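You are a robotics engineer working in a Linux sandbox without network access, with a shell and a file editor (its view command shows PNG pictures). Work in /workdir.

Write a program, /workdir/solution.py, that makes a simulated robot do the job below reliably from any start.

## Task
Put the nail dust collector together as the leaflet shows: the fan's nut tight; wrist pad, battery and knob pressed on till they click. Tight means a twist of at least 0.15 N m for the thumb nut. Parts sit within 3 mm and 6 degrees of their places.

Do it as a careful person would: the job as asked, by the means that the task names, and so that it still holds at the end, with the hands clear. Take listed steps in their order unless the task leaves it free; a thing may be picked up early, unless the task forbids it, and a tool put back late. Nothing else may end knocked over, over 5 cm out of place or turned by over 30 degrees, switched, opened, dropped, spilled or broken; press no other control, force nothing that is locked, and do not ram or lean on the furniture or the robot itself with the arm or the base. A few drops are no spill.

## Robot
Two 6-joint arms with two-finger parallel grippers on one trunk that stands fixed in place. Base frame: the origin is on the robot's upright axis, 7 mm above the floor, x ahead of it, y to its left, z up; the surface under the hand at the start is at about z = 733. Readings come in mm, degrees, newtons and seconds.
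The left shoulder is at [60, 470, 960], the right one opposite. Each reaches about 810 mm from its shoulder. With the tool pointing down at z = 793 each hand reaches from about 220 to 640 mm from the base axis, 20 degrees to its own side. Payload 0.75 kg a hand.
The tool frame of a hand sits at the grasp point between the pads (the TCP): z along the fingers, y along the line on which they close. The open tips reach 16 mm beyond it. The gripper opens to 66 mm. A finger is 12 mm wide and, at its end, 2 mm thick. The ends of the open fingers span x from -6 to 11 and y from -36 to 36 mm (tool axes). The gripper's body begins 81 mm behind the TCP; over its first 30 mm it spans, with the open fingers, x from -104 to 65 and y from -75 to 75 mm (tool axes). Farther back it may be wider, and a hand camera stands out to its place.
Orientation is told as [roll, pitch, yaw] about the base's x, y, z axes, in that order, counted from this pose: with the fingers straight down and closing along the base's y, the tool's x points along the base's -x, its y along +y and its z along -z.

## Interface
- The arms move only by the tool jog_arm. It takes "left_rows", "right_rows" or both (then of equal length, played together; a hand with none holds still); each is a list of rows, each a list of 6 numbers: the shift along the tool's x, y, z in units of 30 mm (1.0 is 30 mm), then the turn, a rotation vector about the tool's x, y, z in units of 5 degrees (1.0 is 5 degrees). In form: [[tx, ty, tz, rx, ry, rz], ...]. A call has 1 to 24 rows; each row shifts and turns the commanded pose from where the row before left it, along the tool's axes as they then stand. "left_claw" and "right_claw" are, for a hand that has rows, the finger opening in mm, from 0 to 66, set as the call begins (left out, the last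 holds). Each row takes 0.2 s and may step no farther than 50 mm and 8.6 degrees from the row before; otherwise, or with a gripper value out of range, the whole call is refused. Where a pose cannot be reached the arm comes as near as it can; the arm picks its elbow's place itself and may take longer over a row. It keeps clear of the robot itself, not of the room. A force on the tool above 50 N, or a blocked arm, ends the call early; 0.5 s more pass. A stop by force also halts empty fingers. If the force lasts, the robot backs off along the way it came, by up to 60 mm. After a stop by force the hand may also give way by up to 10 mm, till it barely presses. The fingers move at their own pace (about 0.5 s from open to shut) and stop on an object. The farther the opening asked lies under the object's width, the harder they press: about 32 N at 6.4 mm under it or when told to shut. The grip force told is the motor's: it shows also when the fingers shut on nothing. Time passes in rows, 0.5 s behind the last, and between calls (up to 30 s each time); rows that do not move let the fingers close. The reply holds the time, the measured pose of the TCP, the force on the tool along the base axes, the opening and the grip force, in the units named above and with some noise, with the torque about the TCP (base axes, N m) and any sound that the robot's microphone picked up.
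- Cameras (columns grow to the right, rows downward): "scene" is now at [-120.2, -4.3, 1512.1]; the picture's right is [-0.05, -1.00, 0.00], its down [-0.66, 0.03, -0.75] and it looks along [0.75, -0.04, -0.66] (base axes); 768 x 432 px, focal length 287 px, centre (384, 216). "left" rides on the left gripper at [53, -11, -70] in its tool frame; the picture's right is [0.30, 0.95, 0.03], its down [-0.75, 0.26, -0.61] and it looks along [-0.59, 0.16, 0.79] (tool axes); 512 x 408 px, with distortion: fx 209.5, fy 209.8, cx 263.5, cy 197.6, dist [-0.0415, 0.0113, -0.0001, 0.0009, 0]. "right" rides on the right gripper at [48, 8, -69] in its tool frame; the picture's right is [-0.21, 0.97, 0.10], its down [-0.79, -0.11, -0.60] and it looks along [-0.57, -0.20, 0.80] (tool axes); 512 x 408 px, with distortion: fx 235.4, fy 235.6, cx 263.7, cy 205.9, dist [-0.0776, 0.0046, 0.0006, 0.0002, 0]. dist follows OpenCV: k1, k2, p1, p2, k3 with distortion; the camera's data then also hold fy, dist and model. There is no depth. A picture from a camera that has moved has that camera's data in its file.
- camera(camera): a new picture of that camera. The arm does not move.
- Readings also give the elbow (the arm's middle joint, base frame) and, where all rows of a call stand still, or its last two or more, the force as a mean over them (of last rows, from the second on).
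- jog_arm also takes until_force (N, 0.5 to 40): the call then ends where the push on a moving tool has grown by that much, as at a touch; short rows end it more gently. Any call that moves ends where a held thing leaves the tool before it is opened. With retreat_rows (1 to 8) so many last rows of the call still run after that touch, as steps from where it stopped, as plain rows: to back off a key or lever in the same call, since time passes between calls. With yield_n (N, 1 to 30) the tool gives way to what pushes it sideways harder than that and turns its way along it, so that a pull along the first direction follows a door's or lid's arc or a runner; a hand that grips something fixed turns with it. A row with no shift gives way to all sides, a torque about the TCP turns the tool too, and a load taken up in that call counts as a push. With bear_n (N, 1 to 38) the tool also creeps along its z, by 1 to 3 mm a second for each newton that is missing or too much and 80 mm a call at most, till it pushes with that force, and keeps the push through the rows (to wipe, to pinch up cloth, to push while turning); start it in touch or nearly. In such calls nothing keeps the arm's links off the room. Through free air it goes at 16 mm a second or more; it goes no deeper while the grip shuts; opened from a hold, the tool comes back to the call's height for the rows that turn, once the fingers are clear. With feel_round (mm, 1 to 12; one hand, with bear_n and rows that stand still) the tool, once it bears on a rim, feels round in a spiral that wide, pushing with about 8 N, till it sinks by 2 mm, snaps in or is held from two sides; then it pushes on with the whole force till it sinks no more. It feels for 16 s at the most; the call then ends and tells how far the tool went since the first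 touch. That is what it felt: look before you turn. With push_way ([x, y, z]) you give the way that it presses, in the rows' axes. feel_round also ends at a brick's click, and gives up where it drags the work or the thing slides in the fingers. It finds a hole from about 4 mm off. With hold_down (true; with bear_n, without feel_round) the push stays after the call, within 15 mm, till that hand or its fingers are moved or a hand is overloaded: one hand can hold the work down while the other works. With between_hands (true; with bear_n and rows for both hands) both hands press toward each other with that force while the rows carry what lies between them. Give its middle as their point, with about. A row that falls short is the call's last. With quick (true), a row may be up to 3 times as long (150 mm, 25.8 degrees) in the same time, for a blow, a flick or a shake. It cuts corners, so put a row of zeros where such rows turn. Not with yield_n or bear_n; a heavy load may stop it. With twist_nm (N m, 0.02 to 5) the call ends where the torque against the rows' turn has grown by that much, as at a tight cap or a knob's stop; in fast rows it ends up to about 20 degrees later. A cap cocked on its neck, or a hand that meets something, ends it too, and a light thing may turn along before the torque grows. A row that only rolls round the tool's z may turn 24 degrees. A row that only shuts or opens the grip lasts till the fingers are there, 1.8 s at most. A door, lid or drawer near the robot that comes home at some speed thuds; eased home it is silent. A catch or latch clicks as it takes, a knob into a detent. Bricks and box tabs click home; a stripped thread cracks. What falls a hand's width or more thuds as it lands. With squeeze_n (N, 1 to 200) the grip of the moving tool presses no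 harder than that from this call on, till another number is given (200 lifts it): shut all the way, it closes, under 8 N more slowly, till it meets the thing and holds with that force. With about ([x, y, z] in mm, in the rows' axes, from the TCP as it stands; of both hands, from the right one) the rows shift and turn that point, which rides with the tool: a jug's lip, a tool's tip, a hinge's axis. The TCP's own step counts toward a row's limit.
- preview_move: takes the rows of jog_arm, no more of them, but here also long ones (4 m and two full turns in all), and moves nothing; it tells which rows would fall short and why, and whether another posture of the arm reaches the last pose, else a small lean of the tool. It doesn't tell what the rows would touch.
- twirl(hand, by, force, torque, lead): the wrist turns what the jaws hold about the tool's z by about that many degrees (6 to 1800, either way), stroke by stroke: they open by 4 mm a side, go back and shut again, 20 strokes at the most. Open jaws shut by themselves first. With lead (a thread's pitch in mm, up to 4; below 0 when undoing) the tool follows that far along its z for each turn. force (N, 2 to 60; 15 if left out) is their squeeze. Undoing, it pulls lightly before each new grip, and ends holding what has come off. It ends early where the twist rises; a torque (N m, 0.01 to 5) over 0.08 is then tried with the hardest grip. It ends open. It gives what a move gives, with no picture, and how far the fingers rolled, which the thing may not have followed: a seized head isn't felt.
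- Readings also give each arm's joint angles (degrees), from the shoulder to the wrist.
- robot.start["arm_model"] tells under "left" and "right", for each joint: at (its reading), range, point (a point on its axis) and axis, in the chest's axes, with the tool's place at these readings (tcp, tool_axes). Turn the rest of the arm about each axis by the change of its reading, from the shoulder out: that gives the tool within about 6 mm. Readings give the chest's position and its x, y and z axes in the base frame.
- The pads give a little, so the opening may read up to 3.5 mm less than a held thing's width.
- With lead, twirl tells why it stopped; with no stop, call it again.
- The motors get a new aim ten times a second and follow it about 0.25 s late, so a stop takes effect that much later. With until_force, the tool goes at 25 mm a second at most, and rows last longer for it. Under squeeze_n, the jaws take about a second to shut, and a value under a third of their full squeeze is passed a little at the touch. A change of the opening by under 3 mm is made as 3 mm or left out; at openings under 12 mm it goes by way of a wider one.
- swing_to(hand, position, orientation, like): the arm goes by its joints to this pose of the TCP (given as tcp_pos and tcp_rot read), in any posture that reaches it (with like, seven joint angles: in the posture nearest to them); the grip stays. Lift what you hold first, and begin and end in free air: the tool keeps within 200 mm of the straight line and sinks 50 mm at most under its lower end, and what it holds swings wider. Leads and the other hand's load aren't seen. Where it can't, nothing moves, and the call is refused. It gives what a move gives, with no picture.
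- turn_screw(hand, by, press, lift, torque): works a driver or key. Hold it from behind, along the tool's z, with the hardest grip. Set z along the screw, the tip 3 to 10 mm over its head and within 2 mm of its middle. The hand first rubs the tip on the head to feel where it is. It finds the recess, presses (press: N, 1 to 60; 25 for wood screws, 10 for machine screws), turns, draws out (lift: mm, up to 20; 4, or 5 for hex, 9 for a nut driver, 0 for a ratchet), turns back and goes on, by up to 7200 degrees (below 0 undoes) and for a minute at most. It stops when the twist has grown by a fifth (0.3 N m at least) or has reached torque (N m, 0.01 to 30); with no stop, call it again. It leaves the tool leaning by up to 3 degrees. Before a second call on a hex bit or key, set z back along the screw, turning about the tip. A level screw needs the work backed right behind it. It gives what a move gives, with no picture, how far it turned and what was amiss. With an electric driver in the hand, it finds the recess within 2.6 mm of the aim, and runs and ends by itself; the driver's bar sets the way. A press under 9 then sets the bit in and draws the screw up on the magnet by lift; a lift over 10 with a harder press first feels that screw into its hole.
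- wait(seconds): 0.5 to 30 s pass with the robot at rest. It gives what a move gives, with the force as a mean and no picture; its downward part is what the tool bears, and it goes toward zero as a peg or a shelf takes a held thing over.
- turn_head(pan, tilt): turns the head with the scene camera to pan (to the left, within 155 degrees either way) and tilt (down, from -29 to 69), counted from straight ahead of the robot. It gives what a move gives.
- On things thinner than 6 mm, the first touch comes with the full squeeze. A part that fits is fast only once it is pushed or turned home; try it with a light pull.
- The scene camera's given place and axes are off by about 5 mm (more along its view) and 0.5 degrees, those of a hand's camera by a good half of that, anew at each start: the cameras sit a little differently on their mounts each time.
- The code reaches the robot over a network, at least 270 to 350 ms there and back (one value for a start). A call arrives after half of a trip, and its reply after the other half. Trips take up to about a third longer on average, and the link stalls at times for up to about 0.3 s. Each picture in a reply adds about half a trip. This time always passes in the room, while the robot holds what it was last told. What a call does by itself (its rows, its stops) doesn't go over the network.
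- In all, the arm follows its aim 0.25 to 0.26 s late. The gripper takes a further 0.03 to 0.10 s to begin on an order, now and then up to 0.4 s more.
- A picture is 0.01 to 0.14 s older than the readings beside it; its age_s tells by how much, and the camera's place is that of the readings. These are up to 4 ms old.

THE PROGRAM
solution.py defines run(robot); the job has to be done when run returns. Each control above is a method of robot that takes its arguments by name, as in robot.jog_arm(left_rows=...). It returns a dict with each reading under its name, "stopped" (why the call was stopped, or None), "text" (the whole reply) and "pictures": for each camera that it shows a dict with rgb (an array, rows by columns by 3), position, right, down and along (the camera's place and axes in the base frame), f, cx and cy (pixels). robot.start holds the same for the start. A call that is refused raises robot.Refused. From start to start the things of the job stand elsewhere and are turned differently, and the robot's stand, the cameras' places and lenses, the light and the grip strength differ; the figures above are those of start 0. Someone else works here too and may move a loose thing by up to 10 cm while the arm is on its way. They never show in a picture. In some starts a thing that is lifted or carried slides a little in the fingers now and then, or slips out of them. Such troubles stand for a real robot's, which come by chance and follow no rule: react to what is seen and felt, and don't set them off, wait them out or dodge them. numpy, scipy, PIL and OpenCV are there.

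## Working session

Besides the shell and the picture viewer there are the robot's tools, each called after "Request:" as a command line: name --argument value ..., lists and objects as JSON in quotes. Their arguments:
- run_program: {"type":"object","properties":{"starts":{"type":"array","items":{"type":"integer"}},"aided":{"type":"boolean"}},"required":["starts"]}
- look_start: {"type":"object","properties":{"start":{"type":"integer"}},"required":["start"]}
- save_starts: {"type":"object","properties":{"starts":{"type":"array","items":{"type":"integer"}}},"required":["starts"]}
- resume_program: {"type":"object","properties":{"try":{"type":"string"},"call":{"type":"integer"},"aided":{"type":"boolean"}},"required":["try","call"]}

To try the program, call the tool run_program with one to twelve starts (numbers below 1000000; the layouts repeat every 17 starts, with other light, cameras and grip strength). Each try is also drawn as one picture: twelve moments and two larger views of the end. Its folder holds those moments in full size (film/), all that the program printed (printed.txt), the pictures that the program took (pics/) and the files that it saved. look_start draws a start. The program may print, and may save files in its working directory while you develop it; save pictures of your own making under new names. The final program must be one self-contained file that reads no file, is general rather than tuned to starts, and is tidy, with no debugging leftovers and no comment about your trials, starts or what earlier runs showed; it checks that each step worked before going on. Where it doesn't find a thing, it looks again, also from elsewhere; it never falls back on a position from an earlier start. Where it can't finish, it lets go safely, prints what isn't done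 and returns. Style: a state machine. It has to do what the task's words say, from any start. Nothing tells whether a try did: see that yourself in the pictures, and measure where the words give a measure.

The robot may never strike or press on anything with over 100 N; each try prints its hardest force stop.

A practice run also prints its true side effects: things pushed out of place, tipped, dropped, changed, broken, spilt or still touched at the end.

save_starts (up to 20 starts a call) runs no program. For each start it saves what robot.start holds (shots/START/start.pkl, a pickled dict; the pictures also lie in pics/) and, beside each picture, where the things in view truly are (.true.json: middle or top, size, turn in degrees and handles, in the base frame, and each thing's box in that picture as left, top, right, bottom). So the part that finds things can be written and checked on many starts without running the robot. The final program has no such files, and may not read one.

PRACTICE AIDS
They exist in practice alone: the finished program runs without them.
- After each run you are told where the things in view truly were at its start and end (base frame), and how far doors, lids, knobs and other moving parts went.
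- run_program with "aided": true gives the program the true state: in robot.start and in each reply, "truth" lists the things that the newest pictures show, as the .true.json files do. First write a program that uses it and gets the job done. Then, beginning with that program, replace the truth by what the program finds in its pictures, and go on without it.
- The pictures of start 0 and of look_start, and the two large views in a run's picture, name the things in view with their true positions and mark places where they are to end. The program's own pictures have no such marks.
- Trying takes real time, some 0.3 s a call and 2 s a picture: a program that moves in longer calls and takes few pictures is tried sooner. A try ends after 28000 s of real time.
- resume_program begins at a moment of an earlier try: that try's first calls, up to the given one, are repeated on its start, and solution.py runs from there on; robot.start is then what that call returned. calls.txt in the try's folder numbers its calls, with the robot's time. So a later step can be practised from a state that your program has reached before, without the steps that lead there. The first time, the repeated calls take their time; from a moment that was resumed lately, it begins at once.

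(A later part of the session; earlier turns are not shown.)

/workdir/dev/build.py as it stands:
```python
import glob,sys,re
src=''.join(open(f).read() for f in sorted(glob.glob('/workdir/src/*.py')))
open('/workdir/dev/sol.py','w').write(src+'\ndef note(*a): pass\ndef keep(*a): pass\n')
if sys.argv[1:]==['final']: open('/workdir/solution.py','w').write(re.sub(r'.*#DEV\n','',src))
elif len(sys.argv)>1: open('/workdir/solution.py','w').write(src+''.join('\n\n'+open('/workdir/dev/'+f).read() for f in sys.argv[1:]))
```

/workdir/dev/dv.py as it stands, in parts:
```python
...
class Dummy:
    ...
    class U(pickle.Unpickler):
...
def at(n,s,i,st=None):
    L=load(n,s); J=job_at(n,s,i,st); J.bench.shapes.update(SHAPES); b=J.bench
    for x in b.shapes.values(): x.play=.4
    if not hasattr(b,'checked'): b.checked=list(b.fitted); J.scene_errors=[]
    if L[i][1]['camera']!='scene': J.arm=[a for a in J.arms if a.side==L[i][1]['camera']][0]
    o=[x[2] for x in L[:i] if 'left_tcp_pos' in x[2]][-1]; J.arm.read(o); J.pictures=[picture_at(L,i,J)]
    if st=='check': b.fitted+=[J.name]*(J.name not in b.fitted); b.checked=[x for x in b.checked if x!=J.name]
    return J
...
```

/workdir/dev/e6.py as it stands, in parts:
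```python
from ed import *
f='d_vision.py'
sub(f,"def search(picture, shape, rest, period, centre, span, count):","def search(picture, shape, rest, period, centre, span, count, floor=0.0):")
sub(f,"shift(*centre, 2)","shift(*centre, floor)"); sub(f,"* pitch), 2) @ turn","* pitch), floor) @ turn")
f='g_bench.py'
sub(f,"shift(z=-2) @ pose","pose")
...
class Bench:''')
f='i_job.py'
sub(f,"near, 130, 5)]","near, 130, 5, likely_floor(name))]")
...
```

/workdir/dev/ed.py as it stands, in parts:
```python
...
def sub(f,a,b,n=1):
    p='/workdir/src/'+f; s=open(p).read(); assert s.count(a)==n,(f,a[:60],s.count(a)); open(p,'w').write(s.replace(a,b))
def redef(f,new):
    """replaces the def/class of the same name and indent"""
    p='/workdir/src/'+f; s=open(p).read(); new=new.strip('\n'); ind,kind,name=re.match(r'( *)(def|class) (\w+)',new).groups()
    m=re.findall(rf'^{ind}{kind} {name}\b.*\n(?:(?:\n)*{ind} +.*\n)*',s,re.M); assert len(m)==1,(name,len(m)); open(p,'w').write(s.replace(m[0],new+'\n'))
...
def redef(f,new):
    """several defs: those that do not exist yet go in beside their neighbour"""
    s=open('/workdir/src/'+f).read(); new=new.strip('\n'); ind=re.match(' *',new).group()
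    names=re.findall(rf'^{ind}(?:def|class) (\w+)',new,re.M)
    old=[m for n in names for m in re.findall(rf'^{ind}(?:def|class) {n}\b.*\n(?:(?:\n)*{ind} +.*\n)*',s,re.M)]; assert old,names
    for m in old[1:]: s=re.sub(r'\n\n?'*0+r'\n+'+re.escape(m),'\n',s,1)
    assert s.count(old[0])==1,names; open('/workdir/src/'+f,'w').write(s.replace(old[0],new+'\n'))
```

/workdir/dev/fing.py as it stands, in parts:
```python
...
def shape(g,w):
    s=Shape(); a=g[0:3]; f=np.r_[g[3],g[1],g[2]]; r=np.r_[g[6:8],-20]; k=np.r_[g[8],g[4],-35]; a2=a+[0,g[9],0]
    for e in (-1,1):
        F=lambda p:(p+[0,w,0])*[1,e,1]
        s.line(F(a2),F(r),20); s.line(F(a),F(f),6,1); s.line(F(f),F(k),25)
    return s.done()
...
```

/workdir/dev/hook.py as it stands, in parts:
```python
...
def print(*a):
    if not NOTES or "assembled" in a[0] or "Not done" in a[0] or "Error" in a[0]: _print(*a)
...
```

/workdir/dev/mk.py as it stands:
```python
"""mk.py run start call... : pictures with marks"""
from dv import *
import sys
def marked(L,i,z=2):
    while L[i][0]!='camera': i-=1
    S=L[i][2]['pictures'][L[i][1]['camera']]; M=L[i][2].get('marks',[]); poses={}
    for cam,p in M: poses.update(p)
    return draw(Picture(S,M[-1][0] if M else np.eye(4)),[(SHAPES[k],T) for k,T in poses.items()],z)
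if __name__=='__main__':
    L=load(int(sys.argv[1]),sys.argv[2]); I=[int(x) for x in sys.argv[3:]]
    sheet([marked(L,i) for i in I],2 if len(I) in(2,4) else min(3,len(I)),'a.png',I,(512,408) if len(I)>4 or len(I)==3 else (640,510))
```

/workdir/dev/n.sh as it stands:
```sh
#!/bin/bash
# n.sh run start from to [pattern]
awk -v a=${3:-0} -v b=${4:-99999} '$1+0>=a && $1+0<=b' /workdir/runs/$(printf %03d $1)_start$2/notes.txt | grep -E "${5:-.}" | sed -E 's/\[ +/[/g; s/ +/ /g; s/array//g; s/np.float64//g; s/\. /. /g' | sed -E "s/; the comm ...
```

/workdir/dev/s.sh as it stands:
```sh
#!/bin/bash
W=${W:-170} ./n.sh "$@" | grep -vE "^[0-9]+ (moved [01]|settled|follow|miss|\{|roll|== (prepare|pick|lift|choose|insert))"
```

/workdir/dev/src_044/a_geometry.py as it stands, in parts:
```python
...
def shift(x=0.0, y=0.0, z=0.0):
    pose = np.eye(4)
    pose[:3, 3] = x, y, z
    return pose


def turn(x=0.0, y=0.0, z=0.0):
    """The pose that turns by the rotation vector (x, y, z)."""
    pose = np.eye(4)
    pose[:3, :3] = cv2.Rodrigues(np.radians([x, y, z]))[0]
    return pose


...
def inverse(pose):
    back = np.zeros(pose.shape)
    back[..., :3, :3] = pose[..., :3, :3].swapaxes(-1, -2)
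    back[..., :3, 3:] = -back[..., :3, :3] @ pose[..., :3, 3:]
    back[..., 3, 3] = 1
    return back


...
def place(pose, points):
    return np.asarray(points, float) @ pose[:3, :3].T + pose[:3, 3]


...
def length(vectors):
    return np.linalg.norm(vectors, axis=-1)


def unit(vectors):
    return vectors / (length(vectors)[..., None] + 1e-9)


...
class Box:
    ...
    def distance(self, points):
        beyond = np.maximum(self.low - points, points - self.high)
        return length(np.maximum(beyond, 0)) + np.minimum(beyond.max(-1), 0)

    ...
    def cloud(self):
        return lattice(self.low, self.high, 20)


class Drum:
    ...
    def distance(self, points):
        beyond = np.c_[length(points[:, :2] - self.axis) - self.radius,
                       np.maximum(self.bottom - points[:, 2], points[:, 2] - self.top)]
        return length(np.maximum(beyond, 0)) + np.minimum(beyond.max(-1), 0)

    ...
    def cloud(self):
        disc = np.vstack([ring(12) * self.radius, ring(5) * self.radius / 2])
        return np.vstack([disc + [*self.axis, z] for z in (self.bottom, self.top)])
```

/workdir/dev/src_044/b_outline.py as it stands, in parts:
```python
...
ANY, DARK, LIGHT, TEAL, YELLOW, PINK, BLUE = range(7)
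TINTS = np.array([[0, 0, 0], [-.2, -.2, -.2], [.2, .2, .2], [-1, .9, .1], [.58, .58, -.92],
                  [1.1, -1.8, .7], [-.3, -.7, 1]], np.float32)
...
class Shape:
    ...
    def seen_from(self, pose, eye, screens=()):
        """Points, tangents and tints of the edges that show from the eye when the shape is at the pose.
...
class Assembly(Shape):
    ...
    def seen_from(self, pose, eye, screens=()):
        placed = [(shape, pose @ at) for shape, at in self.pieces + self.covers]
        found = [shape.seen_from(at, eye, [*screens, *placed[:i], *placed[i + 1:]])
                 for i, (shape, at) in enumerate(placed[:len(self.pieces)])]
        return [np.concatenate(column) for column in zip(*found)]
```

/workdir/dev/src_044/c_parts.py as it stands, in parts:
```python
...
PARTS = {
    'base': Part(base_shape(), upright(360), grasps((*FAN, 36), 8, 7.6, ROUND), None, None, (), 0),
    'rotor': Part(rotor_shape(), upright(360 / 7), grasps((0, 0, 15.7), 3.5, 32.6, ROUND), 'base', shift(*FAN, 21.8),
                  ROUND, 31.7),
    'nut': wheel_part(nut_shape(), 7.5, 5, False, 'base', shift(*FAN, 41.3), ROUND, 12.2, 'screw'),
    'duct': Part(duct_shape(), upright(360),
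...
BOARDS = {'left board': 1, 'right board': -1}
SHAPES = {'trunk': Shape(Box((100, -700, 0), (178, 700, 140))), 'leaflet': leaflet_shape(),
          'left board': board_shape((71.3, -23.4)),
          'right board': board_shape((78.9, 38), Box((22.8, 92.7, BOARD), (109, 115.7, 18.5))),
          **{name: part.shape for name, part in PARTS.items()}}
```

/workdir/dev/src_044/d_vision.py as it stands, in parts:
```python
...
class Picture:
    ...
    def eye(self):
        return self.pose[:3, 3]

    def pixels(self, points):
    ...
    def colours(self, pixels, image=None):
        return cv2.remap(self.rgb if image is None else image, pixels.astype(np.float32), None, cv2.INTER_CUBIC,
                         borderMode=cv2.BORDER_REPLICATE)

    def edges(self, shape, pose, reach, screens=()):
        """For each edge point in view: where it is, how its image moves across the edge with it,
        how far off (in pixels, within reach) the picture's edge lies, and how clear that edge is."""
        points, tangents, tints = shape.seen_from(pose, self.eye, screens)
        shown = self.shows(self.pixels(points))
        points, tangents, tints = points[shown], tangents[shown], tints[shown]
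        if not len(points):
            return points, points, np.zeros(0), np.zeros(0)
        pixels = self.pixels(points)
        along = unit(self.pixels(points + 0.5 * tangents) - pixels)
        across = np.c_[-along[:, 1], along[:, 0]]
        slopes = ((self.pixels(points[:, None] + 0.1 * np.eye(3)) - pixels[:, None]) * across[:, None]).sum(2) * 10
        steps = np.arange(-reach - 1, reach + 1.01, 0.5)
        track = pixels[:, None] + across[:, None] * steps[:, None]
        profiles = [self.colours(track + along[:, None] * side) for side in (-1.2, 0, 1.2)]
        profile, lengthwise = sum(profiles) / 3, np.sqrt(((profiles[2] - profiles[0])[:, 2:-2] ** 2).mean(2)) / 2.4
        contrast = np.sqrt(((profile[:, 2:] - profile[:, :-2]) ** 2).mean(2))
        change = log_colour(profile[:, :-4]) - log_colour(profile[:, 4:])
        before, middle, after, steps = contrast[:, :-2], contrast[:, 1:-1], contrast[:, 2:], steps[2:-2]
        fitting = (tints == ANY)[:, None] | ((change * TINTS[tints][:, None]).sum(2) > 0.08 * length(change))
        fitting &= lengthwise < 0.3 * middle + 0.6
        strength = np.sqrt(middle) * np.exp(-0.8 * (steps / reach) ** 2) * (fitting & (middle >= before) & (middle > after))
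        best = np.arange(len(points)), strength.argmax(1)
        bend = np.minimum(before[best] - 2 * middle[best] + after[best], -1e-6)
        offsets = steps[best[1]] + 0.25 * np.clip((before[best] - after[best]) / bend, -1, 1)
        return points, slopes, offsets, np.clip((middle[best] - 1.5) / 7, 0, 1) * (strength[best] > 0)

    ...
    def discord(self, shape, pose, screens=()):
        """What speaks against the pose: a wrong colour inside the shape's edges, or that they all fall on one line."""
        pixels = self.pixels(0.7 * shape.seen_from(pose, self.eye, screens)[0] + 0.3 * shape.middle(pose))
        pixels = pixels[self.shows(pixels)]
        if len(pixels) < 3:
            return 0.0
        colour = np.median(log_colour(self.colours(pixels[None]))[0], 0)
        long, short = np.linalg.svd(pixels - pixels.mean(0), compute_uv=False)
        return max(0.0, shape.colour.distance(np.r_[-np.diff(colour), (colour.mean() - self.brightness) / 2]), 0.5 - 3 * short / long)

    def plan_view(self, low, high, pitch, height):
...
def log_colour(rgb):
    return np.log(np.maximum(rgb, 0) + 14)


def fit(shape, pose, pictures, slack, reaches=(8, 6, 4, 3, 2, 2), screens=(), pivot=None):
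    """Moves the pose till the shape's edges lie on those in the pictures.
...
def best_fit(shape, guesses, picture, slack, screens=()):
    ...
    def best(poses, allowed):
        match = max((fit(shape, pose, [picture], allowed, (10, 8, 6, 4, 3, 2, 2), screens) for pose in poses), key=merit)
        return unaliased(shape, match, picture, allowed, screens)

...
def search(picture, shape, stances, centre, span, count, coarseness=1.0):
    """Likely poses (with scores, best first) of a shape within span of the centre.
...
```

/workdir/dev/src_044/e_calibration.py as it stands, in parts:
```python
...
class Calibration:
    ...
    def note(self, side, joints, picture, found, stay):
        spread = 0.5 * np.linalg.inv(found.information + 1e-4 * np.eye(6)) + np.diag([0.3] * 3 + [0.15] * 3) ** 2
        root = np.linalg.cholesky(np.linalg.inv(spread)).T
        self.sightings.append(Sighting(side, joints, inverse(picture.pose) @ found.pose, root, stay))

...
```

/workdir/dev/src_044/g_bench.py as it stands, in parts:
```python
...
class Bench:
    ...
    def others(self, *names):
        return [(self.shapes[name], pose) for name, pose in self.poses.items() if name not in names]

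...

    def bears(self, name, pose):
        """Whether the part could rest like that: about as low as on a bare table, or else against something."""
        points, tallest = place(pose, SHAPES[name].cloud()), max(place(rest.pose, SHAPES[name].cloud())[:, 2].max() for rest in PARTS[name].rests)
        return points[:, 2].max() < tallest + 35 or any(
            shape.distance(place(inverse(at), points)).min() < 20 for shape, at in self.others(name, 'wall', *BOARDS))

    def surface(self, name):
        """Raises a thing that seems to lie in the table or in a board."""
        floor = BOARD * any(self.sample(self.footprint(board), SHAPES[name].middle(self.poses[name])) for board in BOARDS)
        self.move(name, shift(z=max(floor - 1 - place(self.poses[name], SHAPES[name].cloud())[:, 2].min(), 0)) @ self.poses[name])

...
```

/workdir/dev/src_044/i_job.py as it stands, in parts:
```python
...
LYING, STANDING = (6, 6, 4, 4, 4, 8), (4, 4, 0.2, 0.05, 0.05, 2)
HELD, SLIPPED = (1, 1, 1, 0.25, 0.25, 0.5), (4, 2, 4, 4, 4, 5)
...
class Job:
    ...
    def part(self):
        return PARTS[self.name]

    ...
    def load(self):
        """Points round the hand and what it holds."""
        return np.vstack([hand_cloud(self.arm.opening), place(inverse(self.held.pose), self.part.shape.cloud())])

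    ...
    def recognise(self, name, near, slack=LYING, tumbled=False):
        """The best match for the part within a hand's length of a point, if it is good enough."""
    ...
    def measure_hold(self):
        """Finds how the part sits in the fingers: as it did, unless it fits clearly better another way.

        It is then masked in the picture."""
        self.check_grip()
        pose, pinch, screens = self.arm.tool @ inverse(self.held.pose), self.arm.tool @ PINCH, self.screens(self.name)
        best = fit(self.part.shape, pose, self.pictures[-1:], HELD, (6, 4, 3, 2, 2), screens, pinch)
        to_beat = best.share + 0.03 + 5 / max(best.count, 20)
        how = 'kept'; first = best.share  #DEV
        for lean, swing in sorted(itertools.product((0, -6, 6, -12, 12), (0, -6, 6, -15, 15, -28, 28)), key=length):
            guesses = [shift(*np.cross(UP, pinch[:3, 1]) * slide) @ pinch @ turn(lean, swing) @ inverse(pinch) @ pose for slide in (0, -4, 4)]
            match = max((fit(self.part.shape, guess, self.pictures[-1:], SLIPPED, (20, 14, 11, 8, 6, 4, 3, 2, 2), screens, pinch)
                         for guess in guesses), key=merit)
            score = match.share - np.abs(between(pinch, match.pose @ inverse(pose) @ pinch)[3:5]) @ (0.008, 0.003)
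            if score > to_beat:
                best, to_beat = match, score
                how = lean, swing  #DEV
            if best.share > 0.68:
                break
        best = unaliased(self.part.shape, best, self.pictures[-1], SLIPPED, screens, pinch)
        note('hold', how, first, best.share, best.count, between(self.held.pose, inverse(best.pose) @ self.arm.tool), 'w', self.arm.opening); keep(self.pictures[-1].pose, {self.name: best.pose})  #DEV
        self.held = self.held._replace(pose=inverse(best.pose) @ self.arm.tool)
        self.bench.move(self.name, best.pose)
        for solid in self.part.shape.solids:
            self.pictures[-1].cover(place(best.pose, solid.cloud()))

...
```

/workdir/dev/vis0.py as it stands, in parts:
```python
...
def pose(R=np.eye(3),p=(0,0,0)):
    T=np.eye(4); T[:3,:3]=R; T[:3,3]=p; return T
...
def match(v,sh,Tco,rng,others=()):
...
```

```bash
cd /workdir/dev; python build.py >/dev/null; ./s.sh 44 115 615 680 | head -50; python mk.py 44 115 631 636 641 445
```

```text
616 recognise pad 0.69 66 66 [528.9 -373.2 9.1 0 0 41.6] moved 10.88 False
618 track pad 0.17 0.22 66 all 0.22 132 [-3.8 -0.1 0.1 0 0 0.3]
620 recognise pad 0.38 87 87 [520.3 -364.5 16. 85.6 32.9 32.6] moved 22.54 True
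622 recognise pad 0.53 50 66 [659.5 -382. 35. 29. -66.2 -84. ] moved 127.20 True
624 recognise pad 0.61 66 66 [528.3 -372.8 9.2 0 -0.2 41.5] moved 19.57 False
626 recognise pad 0.77 66 66 [528.9 -374.7 4.1 0 0 41.5] moved 6.64 False
628 recognise pad 0.62 66 66 [528.4 -373.4 8.4 0 0 41.7] moved 14.16 False
630 recognise pad 0.71 66 66 [528. -373.1 8.9 0 0 41.3] moved 11.60 False
632 track pad 0.21 0.24 66 all 0.39 132 [0.2 0.9 2.5 0.3 0.1 -0.3]
634 track pad 0.20 0.24 63 all 0.37 130 [-0.3 -0.4 -1.5 0.4 0 0.1]
636 track pad 0.10 0.12 66 all 0.35 132 [0 0.1 -0.1 0.2 -0.2 -0.5]
638 track pad 0.13 0.13 65 all 0.34 132 [-0.2 -0.2 -0.8 0.3 0 0.1]
640 recognise pad 0.28 64 66 [330.5 -370.1 3.9 0 0 92.6] moved 80.57 False
642 recognise pad 0.33 66 78 [205. -150 6.2 0 0 90.6] moved 166.21 False
644 recognise pad 0.58 37 66 [300.6 -84.7 2.9 0 0.2 166.5] moved 20.15 False
646 recognise pad 0.44 66 80 [200.3 222.3 5.1 0 0 90.6] moved 178.41 False
648 recognise pad 0.46 66 66 [196.5 320 -1.6 0 0 90.6] moved 133.24 False
652 recognise pad 0.61 35 66 [249.7 339.8 3. 0.2 0.2 94.6] moved 130.73 False
655 recognise pad 0.10 66 66 [476.2 -477.4 2.6 0.1 0 94.5] moved 27.70 False
657 recognise pad 0.74 66 66 [527.8 -372.9 9.9 0 0 41.3] moved 113.46 False
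659 recognise pad 0.24 69 87 [452.6 -57. 17.5 74.9 59.7 59.7] moved 42.88 False
661 recognise pad 0.38 77 100 [418.7 38.3 33.7 19.5 178.9 0 ] moved 80.15 False
665 recognise pad 0.23 86 86 [536.7 232. 15.9 68.1 71.9 71.4] moved 68.27 False
667 recognise pad 0.15 60 66 [606. 577. 0.7 -0.4 2.9 6.4] moved 178.89 False
670 recognise pad 0.43 81 81 [788.5 -386.6 16.6 71.7 -65.4 -65.4] moved 161.46 False
672 recognise pad 0.42 100 100 [633.4 -170 35.4 123.8 130.7 0 ] moved 100.22 False
674 recognise pad 0.42 66 66 [649.9 -41.3 1.6 0 0 87.6] moved 49.71 False
676 recognise pad 0.26 66 80 [718. 223.4 3.9 -2. 2.4 81.7] moved 154.58 False
680 recognise pad 0.32 56 66 [568.5 285.3 2.6 0.3 -0.1 94.7] moved 73.09 False
```

View /workdir/pics/a.png

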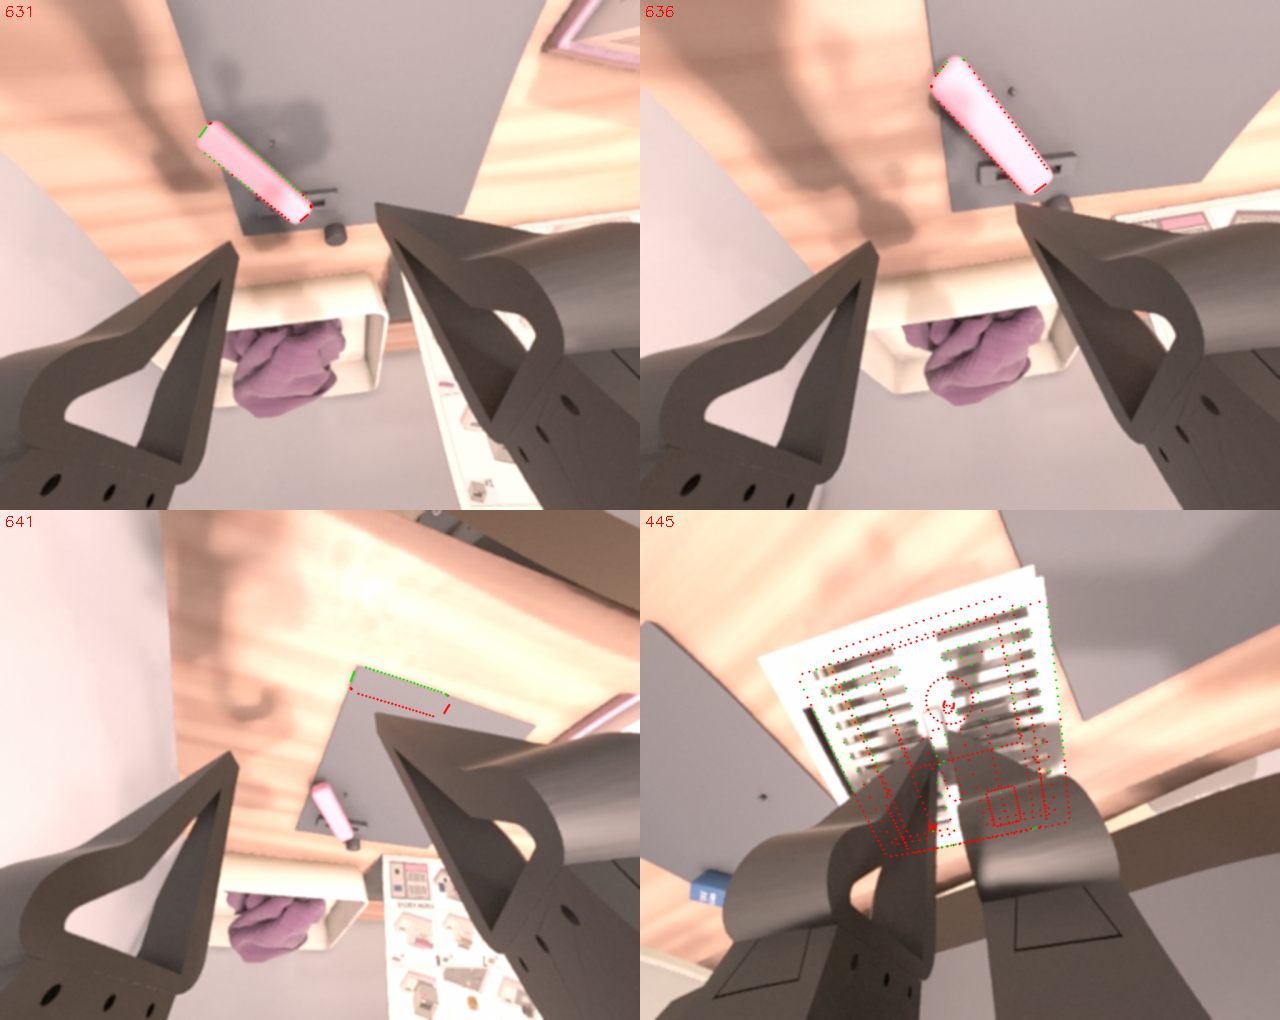

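```bash
cd /workdir/dev; cat > p.py <<'E'
from ed import *
sub('d_vision.py',"""        fitting = (tints == ANY)[:, None] | ((change * TINTS[tints][:, None]).sum(2) > 0.08 * length(change))
""","""        washed_out = (tints > LIGHT)[:, None] & ((profile[:, :-4] > 225) | (TINTS[tints][:, None] < 0)).all(2)
        fitting = (tints == ANY)[:, None] | washed_out | ((change * TINTS[tints][:, None]).sum(2) > 0.08 * length(change))
""")
sub('d_vision.py',"""        long, short = np.linalg.svd(pixels - pixels.mean(0), compute_uv=False)
        return max(0.0, shape.colour.distance(np.r_[-np.diff(colour), (colour.mean() - self.brightness) / 2]), 0.5 - 3 * short / long)
""","""        colours = colour + np.outer((0, 0.15, 0.3), colour > log_colour(248))  # an overexposed channel may be brighter
        miss = shape.colour.distance(np.c_[-np.diff(colours), (colours.mean(1) - self.brightness) / 2]).min()
        long, short = np.linalg.svd(pixels - pixels.mean(0), compute_uv=False)
        return max(0.0, miss, 0.5 - 3 * short / long)
""")
E
python p.py; python build.py; cat > q1.py <<'E'
from dv import *
sol.keep=lambda *a:None
sol.note=lambda *a:print('   ',*[np.round(x,2) if isinstance(x,(float,np.ndarray)) else x for x in a])
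L=load(44,115)
for i in [616,618,620,622,624,632,634,636,638,640,642,644,646,648,652,657,661,672,674]:
    while L[i][0]!='camera': i-=1
    J=at(44,115,i,'find'); print(i,end='')
    pic=J.pictures[0]; 
    ax=pic.pose[:3,2]*.8-pic.pose[:3,1]*.3; near=pic.eye-ax*pic.eye[2]/ax[2]
    J.recognise('pad',near)
E
python q1.py
```

```text
616    recognise pad 0.69 66 66 [ 528.88 -373.16    9.2     0.     -0.01   41.61] moved 33.83 False
618    recognise pad -0.1 87 87 [ 515.51 -365.78   17.1    85.62   32.87   32.89] moved 52.16 False
620    recognise pad 0.38 87 87 [ 520.26 -364.48   15.98   85.66   32.88   32.64] moved 24.83 False
622    recognise pad 0.06 66 66 [ 477.42 -473.26    2.66   -0.     -0.24   94.63] moved 101.62 False
624    recognise pad 0.59 66 66 [ 529.31 -374.73    3.88    0.     -0.     41.67] moved 62.24 False
632    recognise pad 0.34 86 86 [ 518.26 -362.77   17.21   85.34   33.02   32.84] moved 52.78 False
634    recognise pad 0.15 66 66 [ 510.91 -352.1     2.72   -0.32   -0.08   42.14] moved 64.21 False
636    recognise pad 0.38 86 86 [ 518.43 -362.32   16.66   85.36   32.97   33.05] moved 54.84 False
638    recognise pad 0.3 86 86 [ 518.64 -362.76   16.92   85.55   33.28   32.85] moved 50.65 False
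640    recognise pad 0.27 65 66 [ 330.39 -370.23    3.74   -0.04    0.47   92.51] moved 94.16 False
642    recognise pad 0.28 66 66 [ 325.86 -221.51    2.18   -0.13    0.07   92.38] moved 64.71 False
644    recognise pad 0.7 38 66 [ 370.18 -100.63    2.66   -0.09   -0.19  167.21] moved 24.33 False
646    recognise pad 0.27 66 78 [285.92 169.73   3.68   0.    -0.    94.42] moved 109.1 False
648    recognise pad 0.47 66 66 [196.62 293.73  -2.25   0.     0.    90.77] moved 107.14 False
652    recognise pad 0.21 58 58 [310.32 411.02   2.66  -0.11   0.07   4.2 ] moved 48.69 False
657    recognise pad 0.75 66 66 [ 528.51 -373.23    8.35    0.     -0.     41.24] moved 91.68 False
661    recognise pad 0.53 86 86 [ 532.52 -384.38   36.25 -168.22  -64.05   -0.01] moved 465.11 False
672    recognise pad 0.39 100 100 [ 633.26 -170.26   35.32  123.72  130.4     0.57] moved 83.42 False
674    recognise pad 0.43 66 66 [650.17 -41.19   0.76  -0.    -0.    87.38] moved 11.8 False
```

```bash
cd /workdir/dev; cat > q2.py <<'E'
from dv import *
L=load(44,115)
T=shift(528.5,-373,9)@turn(z=41.5)
for i in [618,636]:
    J=at(44,115,i,'find'); pic=J.pictures[0]
    P,Tn,ti=SHAPES['pad'].seen_from(T,pic.eye); U=pic.pixels(P); al=unit(pic.pixels(P+.5*Tn)-U); ac=np.c_[-al[:,1],al[:,0]]
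    for k in (5,15,30,40):
        pr=pic.colours((U[k]+ac[k]*np.arange(-8,6.1,2)[:,None])[None])[0]; print(i,k,' '.join('%d,%d,%d'%tuple(p) for p in pr))
    m=fit(SHAPES['pad'],T,[pic],LYING); print(m.share,m.count,pic.discord(SHAPES['pad'],m.pose))
E
python q2.py
```

```text
618 5 255,218,238 255,201,222 255,179,199 253,154,172 201,115,125 74,40,42 57,44,43 70,58,57
618 15 254,254,254 255,248,255 255,228,246 255,194,213 206,133,142 101,68,67 83,66,63 69,53,52
618 30 254,254,254 254,254,254 255,251,254 255,228,243 223,166,176 149,112,111 144,119,115 145,121,118
618 40 254,254,254 254,253,254 254,245,254 254,219,233 196,144,148 153,122,119 153,128,124 155,130,127
0.1929840249603334 66 0.0
636 5 255,204,223 254,185,204 254,163,181 240,135,149 147,79,85 62,40,41 60,48,47 69,55,55
636 15 254,232,248 255,221,239 255,198,216 248,164,178 155,93,97 87,63,62 69,53,51 70,55,54
636 30 255,238,254 255,241,255 254,236,253 254,220,239 240,181,192 148,105,107 132,106,104 132,109,107
636 40 254,242,254 255,241,254 254,228,246 255,210,229 223,160,169 148,112,111 140,117,114 141,118,116
0.16404174757108875 66 0.0
```

```bash
cd /workdir/dev; cat > p.py <<'E'
from ed import *
sub('d_vision.py',"""((profile[:, :-4] > 225) | (TINTS[tints][:, None] < 0)).all(2)
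""","""((profile[:, :-4] > 225) | (TINTS[tints][:, None] < 0)).all(2)
        washed_out = np.logical_or.accumulate(washed_out, 1)  # an overexposed inner side shows no tint
""")
E
python p.py; python build.py; python q1.py
```

```text
616    recognise pad 0.69 66 66 [ 529.01 -373.11    9.03    0.     -0.     41.56] moved 33.82 False
618    recognise pad -0.11 86 86 [ 517.77 -363.73   16.93   85.59   32.93   32.96] moved 52.07 False
620    recognise pad 0.42 66 66 [ 530.03 -372.99    5.71   -0.17   -3.27   42.18] moved 36.21 False
622    recognise pad 0.56 100 100 [ 528.22 -373.71   49.82 -168.04  -64.51   -0.  ] moved 39.6 False
624    recognise pad 0.65 66 66 [ 528.18 -372.64    9.68    0.     -0.     41.38] moved 59.98 False
632    recognise pad 0.78 66 66 [ 528.92 -373.14    8.68   -0.48   -2.95   41.97] moved 38.15 False
634    recognise pad -0.14 86 86 [ 518.69 -362.43   17.03   85.58   33.39   32.75] moved 51.29 False
636    recognise pad 0.66 66 66 [ 527.63 -373.03   10.33    0.     -0.     42.11] moved 40.74 False
638    recognise pad 0.4 86 86 [ 541.53 -385.74   15.81   39.63 -102.66 -102.66] moved 18.87 False
640    recognise pad 0.61 100 100 [ 539.45 -366.41   44.66 -167.89  -64.91    0.  ] moved 221.08 False
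642    recognise pad 0.28 66 66 [ 325.86 -221.51    2.18   -0.13    0.07   92.38] moved 64.71 False
644    recognise pad 0.7 38 66 [ 370.18 -100.63    2.66   -0.09   -0.19  167.21] moved 24.33 False
646    recognise pad 0.27 66 78 [285.92 169.73   3.68   0.    -0.    94.42] moved 109.1 False
648    recognise pad 0.47 66 66 [196.62 293.73  -2.25   0.     0.    90.77] moved 107.14 False
652    recognise pad 0.21 58 58 [310.32 411.02   2.66  -0.11   0.07   4.2 ] moved 48.69 False
657    recognise pad 0.8 66 66 [ 528.65 -373.57    7.72    0.     -0.     41.21] moved 92.04 False
661    recognise pad 0.41 53 87 [451.14  45.46  16.03  89.58  -8.72  -9.07] moved 32.62 False
672    recognise pad 0.4 100 100 [ 633.39 -170.3    35.31  123.95  130.52    0.  ] moved 83.34 False
674    recognise pad 0.43 66 66 [650.17 -41.19   0.76  -0.    -0.    87.37] moved 11.8 False
```

```bash
cd /workdir/dev; ./s.sh 44 115 680 800 | grep -vE "recognise pad (0\.[0-4]|-)" | head -40; python mk.py 44 115 644 652 622 618
```

```text
685 track pad 0.09 0.25 66 all 0.20 66 [-0.7 -4.2 0.3 0.7 -0.2 -0.5]
688 track pad 0.00 0.22 66 all 0.15 66 [0 7.1 -0.8 -0.3 0 -0.1]
690 track pad 0.04 0.04 28 all 0.03 34 [0 0.6 0 0 0 -0.4]
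690 SETBACK not found
690 == recover pad left
696 == find pad left
702 recognise pad 0.56 66 66 [528.9 -374.8 5.1 0 0 41.8] moved 21.32 False
704 recognise pad 0.57 66 66 [528.6 -374.7 3.9 0 0 41.6] moved 11.63 False
706 recognise pad 0.57 66 66 [522.2 -380.3 4.1 0.3 -0.1 41.6] moved 5.27 False
710 track pad 0.16 0.20 65 all 0.35 132 [0.6 0.6 2.1 0.4 0 -0.1]
712 track pad 0.06 0.18 62 all 0.34 127 [7.8 0.9 2.4 0.4 2.3 -0.7]
714 track pad 0.17 0.26 66 all 0.28 132 [0.1 1. 1.9 0.5 0 -0.3]
720 recognise pad 0.73 39 66 [370.2 -101.1 3. -0.2 0.6 167. ] moved 51.39 False
733 recognise pad 0.77 66 66 [528.2 -373. 9.8 0 0 41.2] moved 113.76 False
741 recognise pad 0.57 22 66 [528. -376.2 6.5 0 0 40.9] moved 647.99 False
761 track pad 0.21 0.20 66 all 0.18 66 [-0.6 -3.1 0.1 0.5 -0.1 0.5]
763 track pad 0.54 0.62 40 all 0.40 78 [-0.4 0.3 -5. -0.1 -0.4 -0.7]
763 near knob 0.48 114 [-0.9 -4.5 -2.5 -0.7 0 0 ]
763 near left board 0.62 64 [1.6 -4.9 -2.6 0 0 0.6]
763 near right board 0.81 123 [-0.4 3. 0 0 0 0.8]
763 relay inf Counter({'table': 606, 'air': 126, 'seat': 2})
763 == shove pad right
763 SETBACK no hand reaches it
763 == recover pad right
768 == find pad right
770 recognise pad 0.71 49 85 [358.6 -86.9 82.3 89.6 -10.3 -10.3] moved 18.91 True
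774 track pad 0.43 0.47 65 all 0.33 96 [-1.2 -1.7 -0.3 0 0 0 ]
776 recognise pad 0.69 78 78 [333.9 -157.5 113.5 4.1 7.3 167.6] moved 66.95 True
780 recognise pad 0.73 66 66 [528.6 -373.4 8.3 0 0 41.3] moved 19.97 False
782 recognise pad 0.64 66 66 [531.1 -372.5 5.1 0 0 41.6] moved 10.04 False
784 recognise pad 0.60 66 66 [529.2 -373.5 7.4 0 0 41.5] moved 12.77 False
786 recognise pad 0.70 66 66 [528.4 -373. 8.6 0 0 41.4] moved 12.02 False
788 track pad 0.18 0.18 66 all 0.39 132 [-0.2 0.5 1.3 -0.1 0 0.2]
790 track pad 0.14 0.19 66 all 0.38 132 [-0.7 0.3 0.9 0 0 0.1]
792 track pad 0.15 0.16 66 all 0.28 132 [-7.1 0.2 0.5 0.3 -1.6 0.3]
794 track pad 0.14 0.24 66 all 0.19 131 [-0.1 -1.1 1.5 0.3 -0.1 2.5]
800 recognise pad 0.66 38 66 [370.5 -100 -1.1 0.2 0.7 167.4] moved 51.44 False
```

View /workdir/pics/a.png

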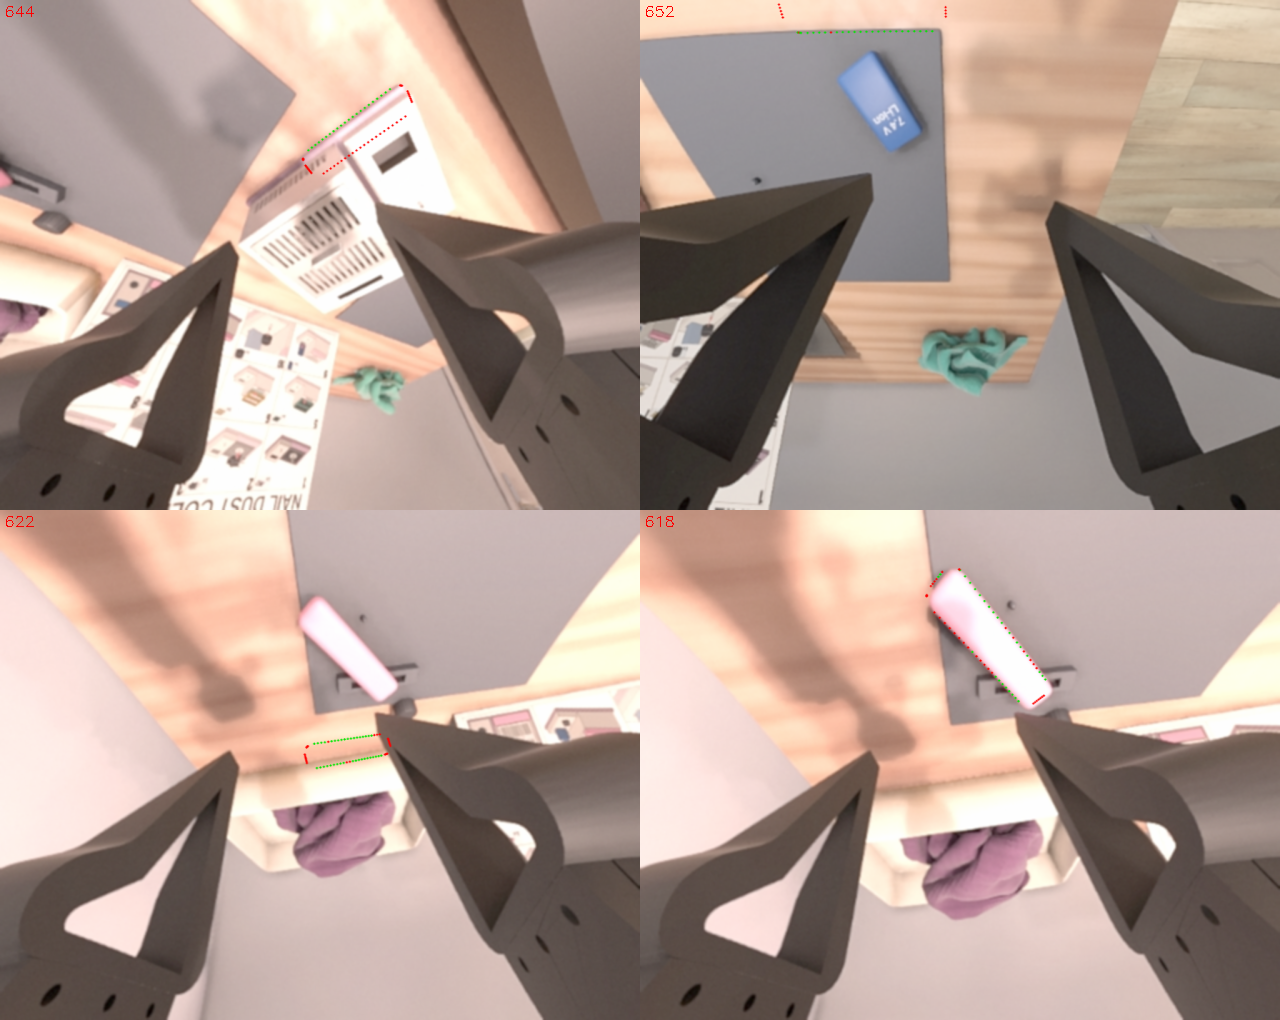

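```bash
cd /workdir/dev; cat > p.py <<'E'
from ed import *
sub('d_vision.py',"""        washed_out = (tints > LIGHT)[:, None] & ((profile[:, :-4] > 225) | (TINTS[tints][:, None] < 0)).all(2)
        washed_out = np.logical_or.accumulate(washed_out, 1)  # an overexposed inner side shows no tint
""","""        washed_out = (tints == PINK)[:, None] & np.logical_or.accumulate(profile[:, :-4, 2] > 225, 1)  # overexposed, pink is white
""")
redef('g_bench.py','''
    def bears(self, name, pose):
        """Whether the part could rest like that: not in the base, and about as low as on a bare table or against something."""
        shape = SHAPES[name]
        points, tallest = place(pose, shape.cloud()), max(place(rest.pose, shape.cloud())[:, 2].max() for rest in PARTS[name].rests)
        if SHAPES['base'].solids[0].distance(place(inverse(self.poses['base']), points)).min() < -7:
            return False
        return points[:, 2].max() < tallest + 35 or any(
            other.distance(place(inverse(at), points)).min() < 20 for other, at in self.others(name, 'wall', *BOARDS))
''')
E
python p.py; python build.py; sed -i 's/^    J.recognise/    r=J.recognise/' q1.py; echo "    print('      ->',bool(r))" >> q1.py; python q1.py | paste - - | cut -c1-130; grep -n "def distance" -A6 ../src/a_geometry.py; grep -n "def cloud" -A4 ../src/a_geometry.py
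```

```text
616    recognise pad 0.69 66 66 [ 529.01 -373.11    9.03    0.     -0.     41.56] moved 33.82 False	      -> True
618    recognise pad -0.11 86 86 [ 517.77 -363.73   16.93   85.59   32.93   32.96] moved 52.07 False	      -> False
620    recognise pad 0.42 66 66 [ 530.03 -372.99    5.71   -0.17   -3.27   42.18] moved 36.21 False	      -> False
622    recognise pad 0.56 100 100 [ 528.22 -373.71   49.82 -168.04  -64.51   -0.  ] moved 39.6 False	      -> True
624    recognise pad 0.65 66 66 [ 528.18 -372.64    9.68    0.     -0.     41.38] moved 59.98 False	      -> True
632    recognise pad 0.78 66 66 [ 528.92 -373.14    8.68   -0.48   -2.95   41.97] moved 38.15 False	      -> True
634    recognise pad -0.14 86 86 [ 518.69 -362.43   17.03   85.58   33.39   32.75] moved 51.29 False	      -> False
636    recognise pad 0.66 66 66 [ 527.63 -373.03   10.33    0.     -0.     42.11] moved 40.74 False	      -> True
638    recognise pad 0.4 86 86 [ 541.53 -385.74   15.81   39.63 -102.66 -102.66] moved 18.87 False	      -> False
640    recognise pad 0.61 100 100 [ 539.45 -366.41   44.66 -167.89  -64.91    0.  ] moved 221.08 False	      -> True
642    recognise pad 0.28 66 66 [ 325.86 -221.51    2.18   -0.13    0.07   92.38] moved 64.71 False	      -> False
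644    recognise pad 0.7 38 66 [ 370.18 -100.63    2.66   -0.09   -0.19  167.21] moved 24.33 False	      -> True
646    recognise pad 0.27 66 78 [285.92 169.73   3.68   0.    -0.    94.42] moved 109.1 False	      -> False
648    recognise pad 0.47 66 66 [196.62 293.73  -2.25   0.     0.    90.77] moved 107.14 False	      -> False
652    recognise pad 0.21 58 58 [310.32 411.02   2.66  -0.11   0.07   4.2 ] moved 48.69 False	      -> False
657    recognise pad 0.8 66 66 [ 528.65 -373.57    7.72    0.     -0.     41.21] moved 92.04 False	      -> True
661    recognise pad 0.41 53 87 [451.14  45.46  16.03  89.58  -8.72  -9.07] moved 32.62 False	      -> False
672    recognise pad 0.4 100 100 [ 633.39 -170.3    35.31  123.95  130.52    0.  ] moved 83.34 False	      -> False
674    recognise pad 0.43 66 66 [650.17 -41.19   0.76  -0.    -0.    87.37] moved 11.8 False	      -> False
96:    def distance(self, points):
97-        beyond = np.maximum(self.low - points, points - self.high)
98-        return length(np.maximum(beyond, 0)) + np.minimum(beyond.max(-1), 0)
99-
100-    def hides(self, points, eye):
101-        rays = np.where(np.abs(eye - points) < 1e-6, 1e-6, eye - points)
102-        a, b = (self.low + 0.4 - points) / rays, (self.high - 0.4 - points) / rays
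--
115:    def distance(self, points):
116-        beyond = np.c_[length(points[:, :2] - self.axis) - self.radius,
117-                       np.maximum(self.bottom - points[:, 2], points[:, 2] - self.top)]
118-        return length(np.maximum(beyond, 0)) + np.minimum(beyond.max(-1), 0)
119-
120-    def hides(self, points, eye):
121-        rays = np.where(np.abs(eye - points) < 1e-6, 1e-6, eye - points)
105:    def cloud(self):
106-        return lattice(self.low, self.high, 20)
107-
108-
109-class Drum:
--
128:    def cloud(self):
129-        disc = np.vstack([ring(12) * self.radius, ring(5) * self.radius / 2])
130-        return np.vstack([disc + [*self.axis, z] for z in (self.bottom, self.top)])
```

```bash
cd /workdir/dev; grep -hE "hold " ../runs/04[1-4]_start*/notes.txt | head -3; python - <<'E'
import glob,re,numpy as np
for f in sorted(glob.glob('/workdir/runs/04[0-4]_start*/notes.txt')):
    st=None;out=[]
    for l in open(f):
        w=l.split()
        if len(w)>2 and w[1]=='==': st=w[2]; nm=w[3]
        if len(w)>2 and w[1]=='hold' and nm in('grille','duct'):
            v=np.array([float(x) for x in re.search(r'\[(.*?)\]',l).group(1).split()])
            if np.abs(v[:3]).max()>5: print(f[14:26],nm,st,l.strip()[:110])
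E
```

```text
77 hold kept 0.76 0.76 110 [-0.3 -0.   0.2 -0.  -0.   0. ] w 30.20
79 hold (0, 0) 0.63 0.74 109 [ 1.   0.  -2.7  0.2 -0.6 -0.7] w 30.00
96 hold kept 0.69 0.69 110 [-0.   0.   0.   0.   0.   0.1] w 30.00
041_start100 duct lift 307 hold (0, 0) 0.19 0.92 136 [ -7.1   0.2 -16.3   0.1   0.3   0.1] w 7.30
043_start103 duct lift 268 hold (6, -6) 0.19 0.67 135 [-1.5  0.3 -8.8  0.6 -1.4 -0.1] w 7.70
044_start107 duct set_down 218 hold kept 0.82 0.84 38 [  9.3   0.7 -11.   -0.   -1.   -0.2] w 29.80
044_start107 duct set_down 257 hold (-6, -6) 0.30 0.66 95 [ 2.3 -0.2  7.8  6.1  9.6 -4. ] w 29.80
044_start115 grille insert 393 hold kept 0.70 0.75 160 [ 7.7  0.1  1.1 -0.3  0.4 -0. ] w 7.00
044_start115 grille insert 445 hold kept 0.72 0.76 159 [ 7.4  0.1  1.9 -0.   0.6 -0.1] w 7.00
044_start115 grille insert 453 hold (0, 6) 0.67 0.82 181 [-7.2  0.2 -1.9  0.6 -1.2  0.3] w 7.00
044_start115 grille insert 485 hold kept 0.68 0.72 169 [ 7.6 -0.1 -1.5 -0.4  0.4 -0.3] w 7.00
044_start115 grille insert 527 hold kept 0.77 0.83 167 [13.3 -0.2 -7.2  0.1 -0.  -0.1] w 7.00
044_start115 grille insert 535 hold (0, 0) 0.77 0.90 202 [-13.2  -0.1   7.3  -0.6  -0.3   0.1] w 7.00
044_start117 duct align 234 hold kept 0.92 0.95 111 [-13.9  -0.   -3.1   0.1  -0.6  -0. ] w 7.30
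044_start117 duct align 331 hold kept 0.90 0.95 111 [-14.1  -0.   -2.6   0.1  -0.2   0. ] w 7.30
```

```bash
cd /workdir/dev; cat > p.py <<'E'
from ed import *
sub('g_bench.py',"""        if SHAPES['base'].solids[0].distance(place(inverse(self.poses['base']), points)).min() < -7:
""","""        if (np.abs(place(inverse(self.poses['base']), points)) < (96, 70, 10)).all(1).any():
""")
redef('d_vision.py','''
def unaliased(shape, match, picture, slack, screens, margin, pivot=None):
    """The match, unless one of the shape's aliases fits better by that margin."""
    others = [fit(shape, match.pose @ alias, [picture], slack, (8, 6, 4, 3, 2, 2), screens, pivot) for alias in shape.aliases]
    better = [other for other in others if other.share > match.share + margin]
    return max([match] + better, key=lambda option: option.share * option.count ** 0.2)
''')
sub('d_vision.py',"return unaliased(shape, match, picture, allowed, screens)","return unaliased(shape, match, picture, allowed, screens, 0.02)")
sub('i_job.py',"        best = fit(self.part.shape, pose, self.pictures[-1:], HELD,","        best = unmoved = fit(self.part.shape, pose, self.pictures[-1:], HELD,")
sub('i_job.py',"SLIPPED, screens, pinch)\n        note('hold'","SLIPPED, screens, 0.1 if best is unmoved else 0.04, pinch)\n        note('hold'")
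E
python p.py; python build.py;  python - <<'E'
import glob,re,numpy as np
for f in sorted(glob.glob('/workdir/runs/04[0-4]_start*/notes.txt')):
    st=None;out=[]
    for l in open(f):
        w=l.split()
        if len(w)>2 and w[1]=='==': st=w[2]; nm=w[3]
        if len(w)>4 and w[1]=='track' and w[2] in('grille','duct') and '[' in l:
            v=np.array([float(x) for x in re.search(r'\[(.*?)\]',l).group(1).split()])
            if np.abs(v[:2]).max()>6: print(f[14:26],nm,st,l.strip()[:110])
E
```

```text
040_start72/ grille find 460 track grille 0.66 0.74 249 all 0.74 249 [ 6.  11.5  1.3  0.4  0.9 -4. ]
040_start72/ grille find 622 track grille 0.52 0.82 268 all 0.81 268 [ 9.  -9.1 -4.  -1.4  1.4 -4.5]
044_start115 grille find 510 track grille 0.81 0.90 303 all 0.92 303 [14.6 -0.3  1.7 -0.9 -5.   0.4]
```

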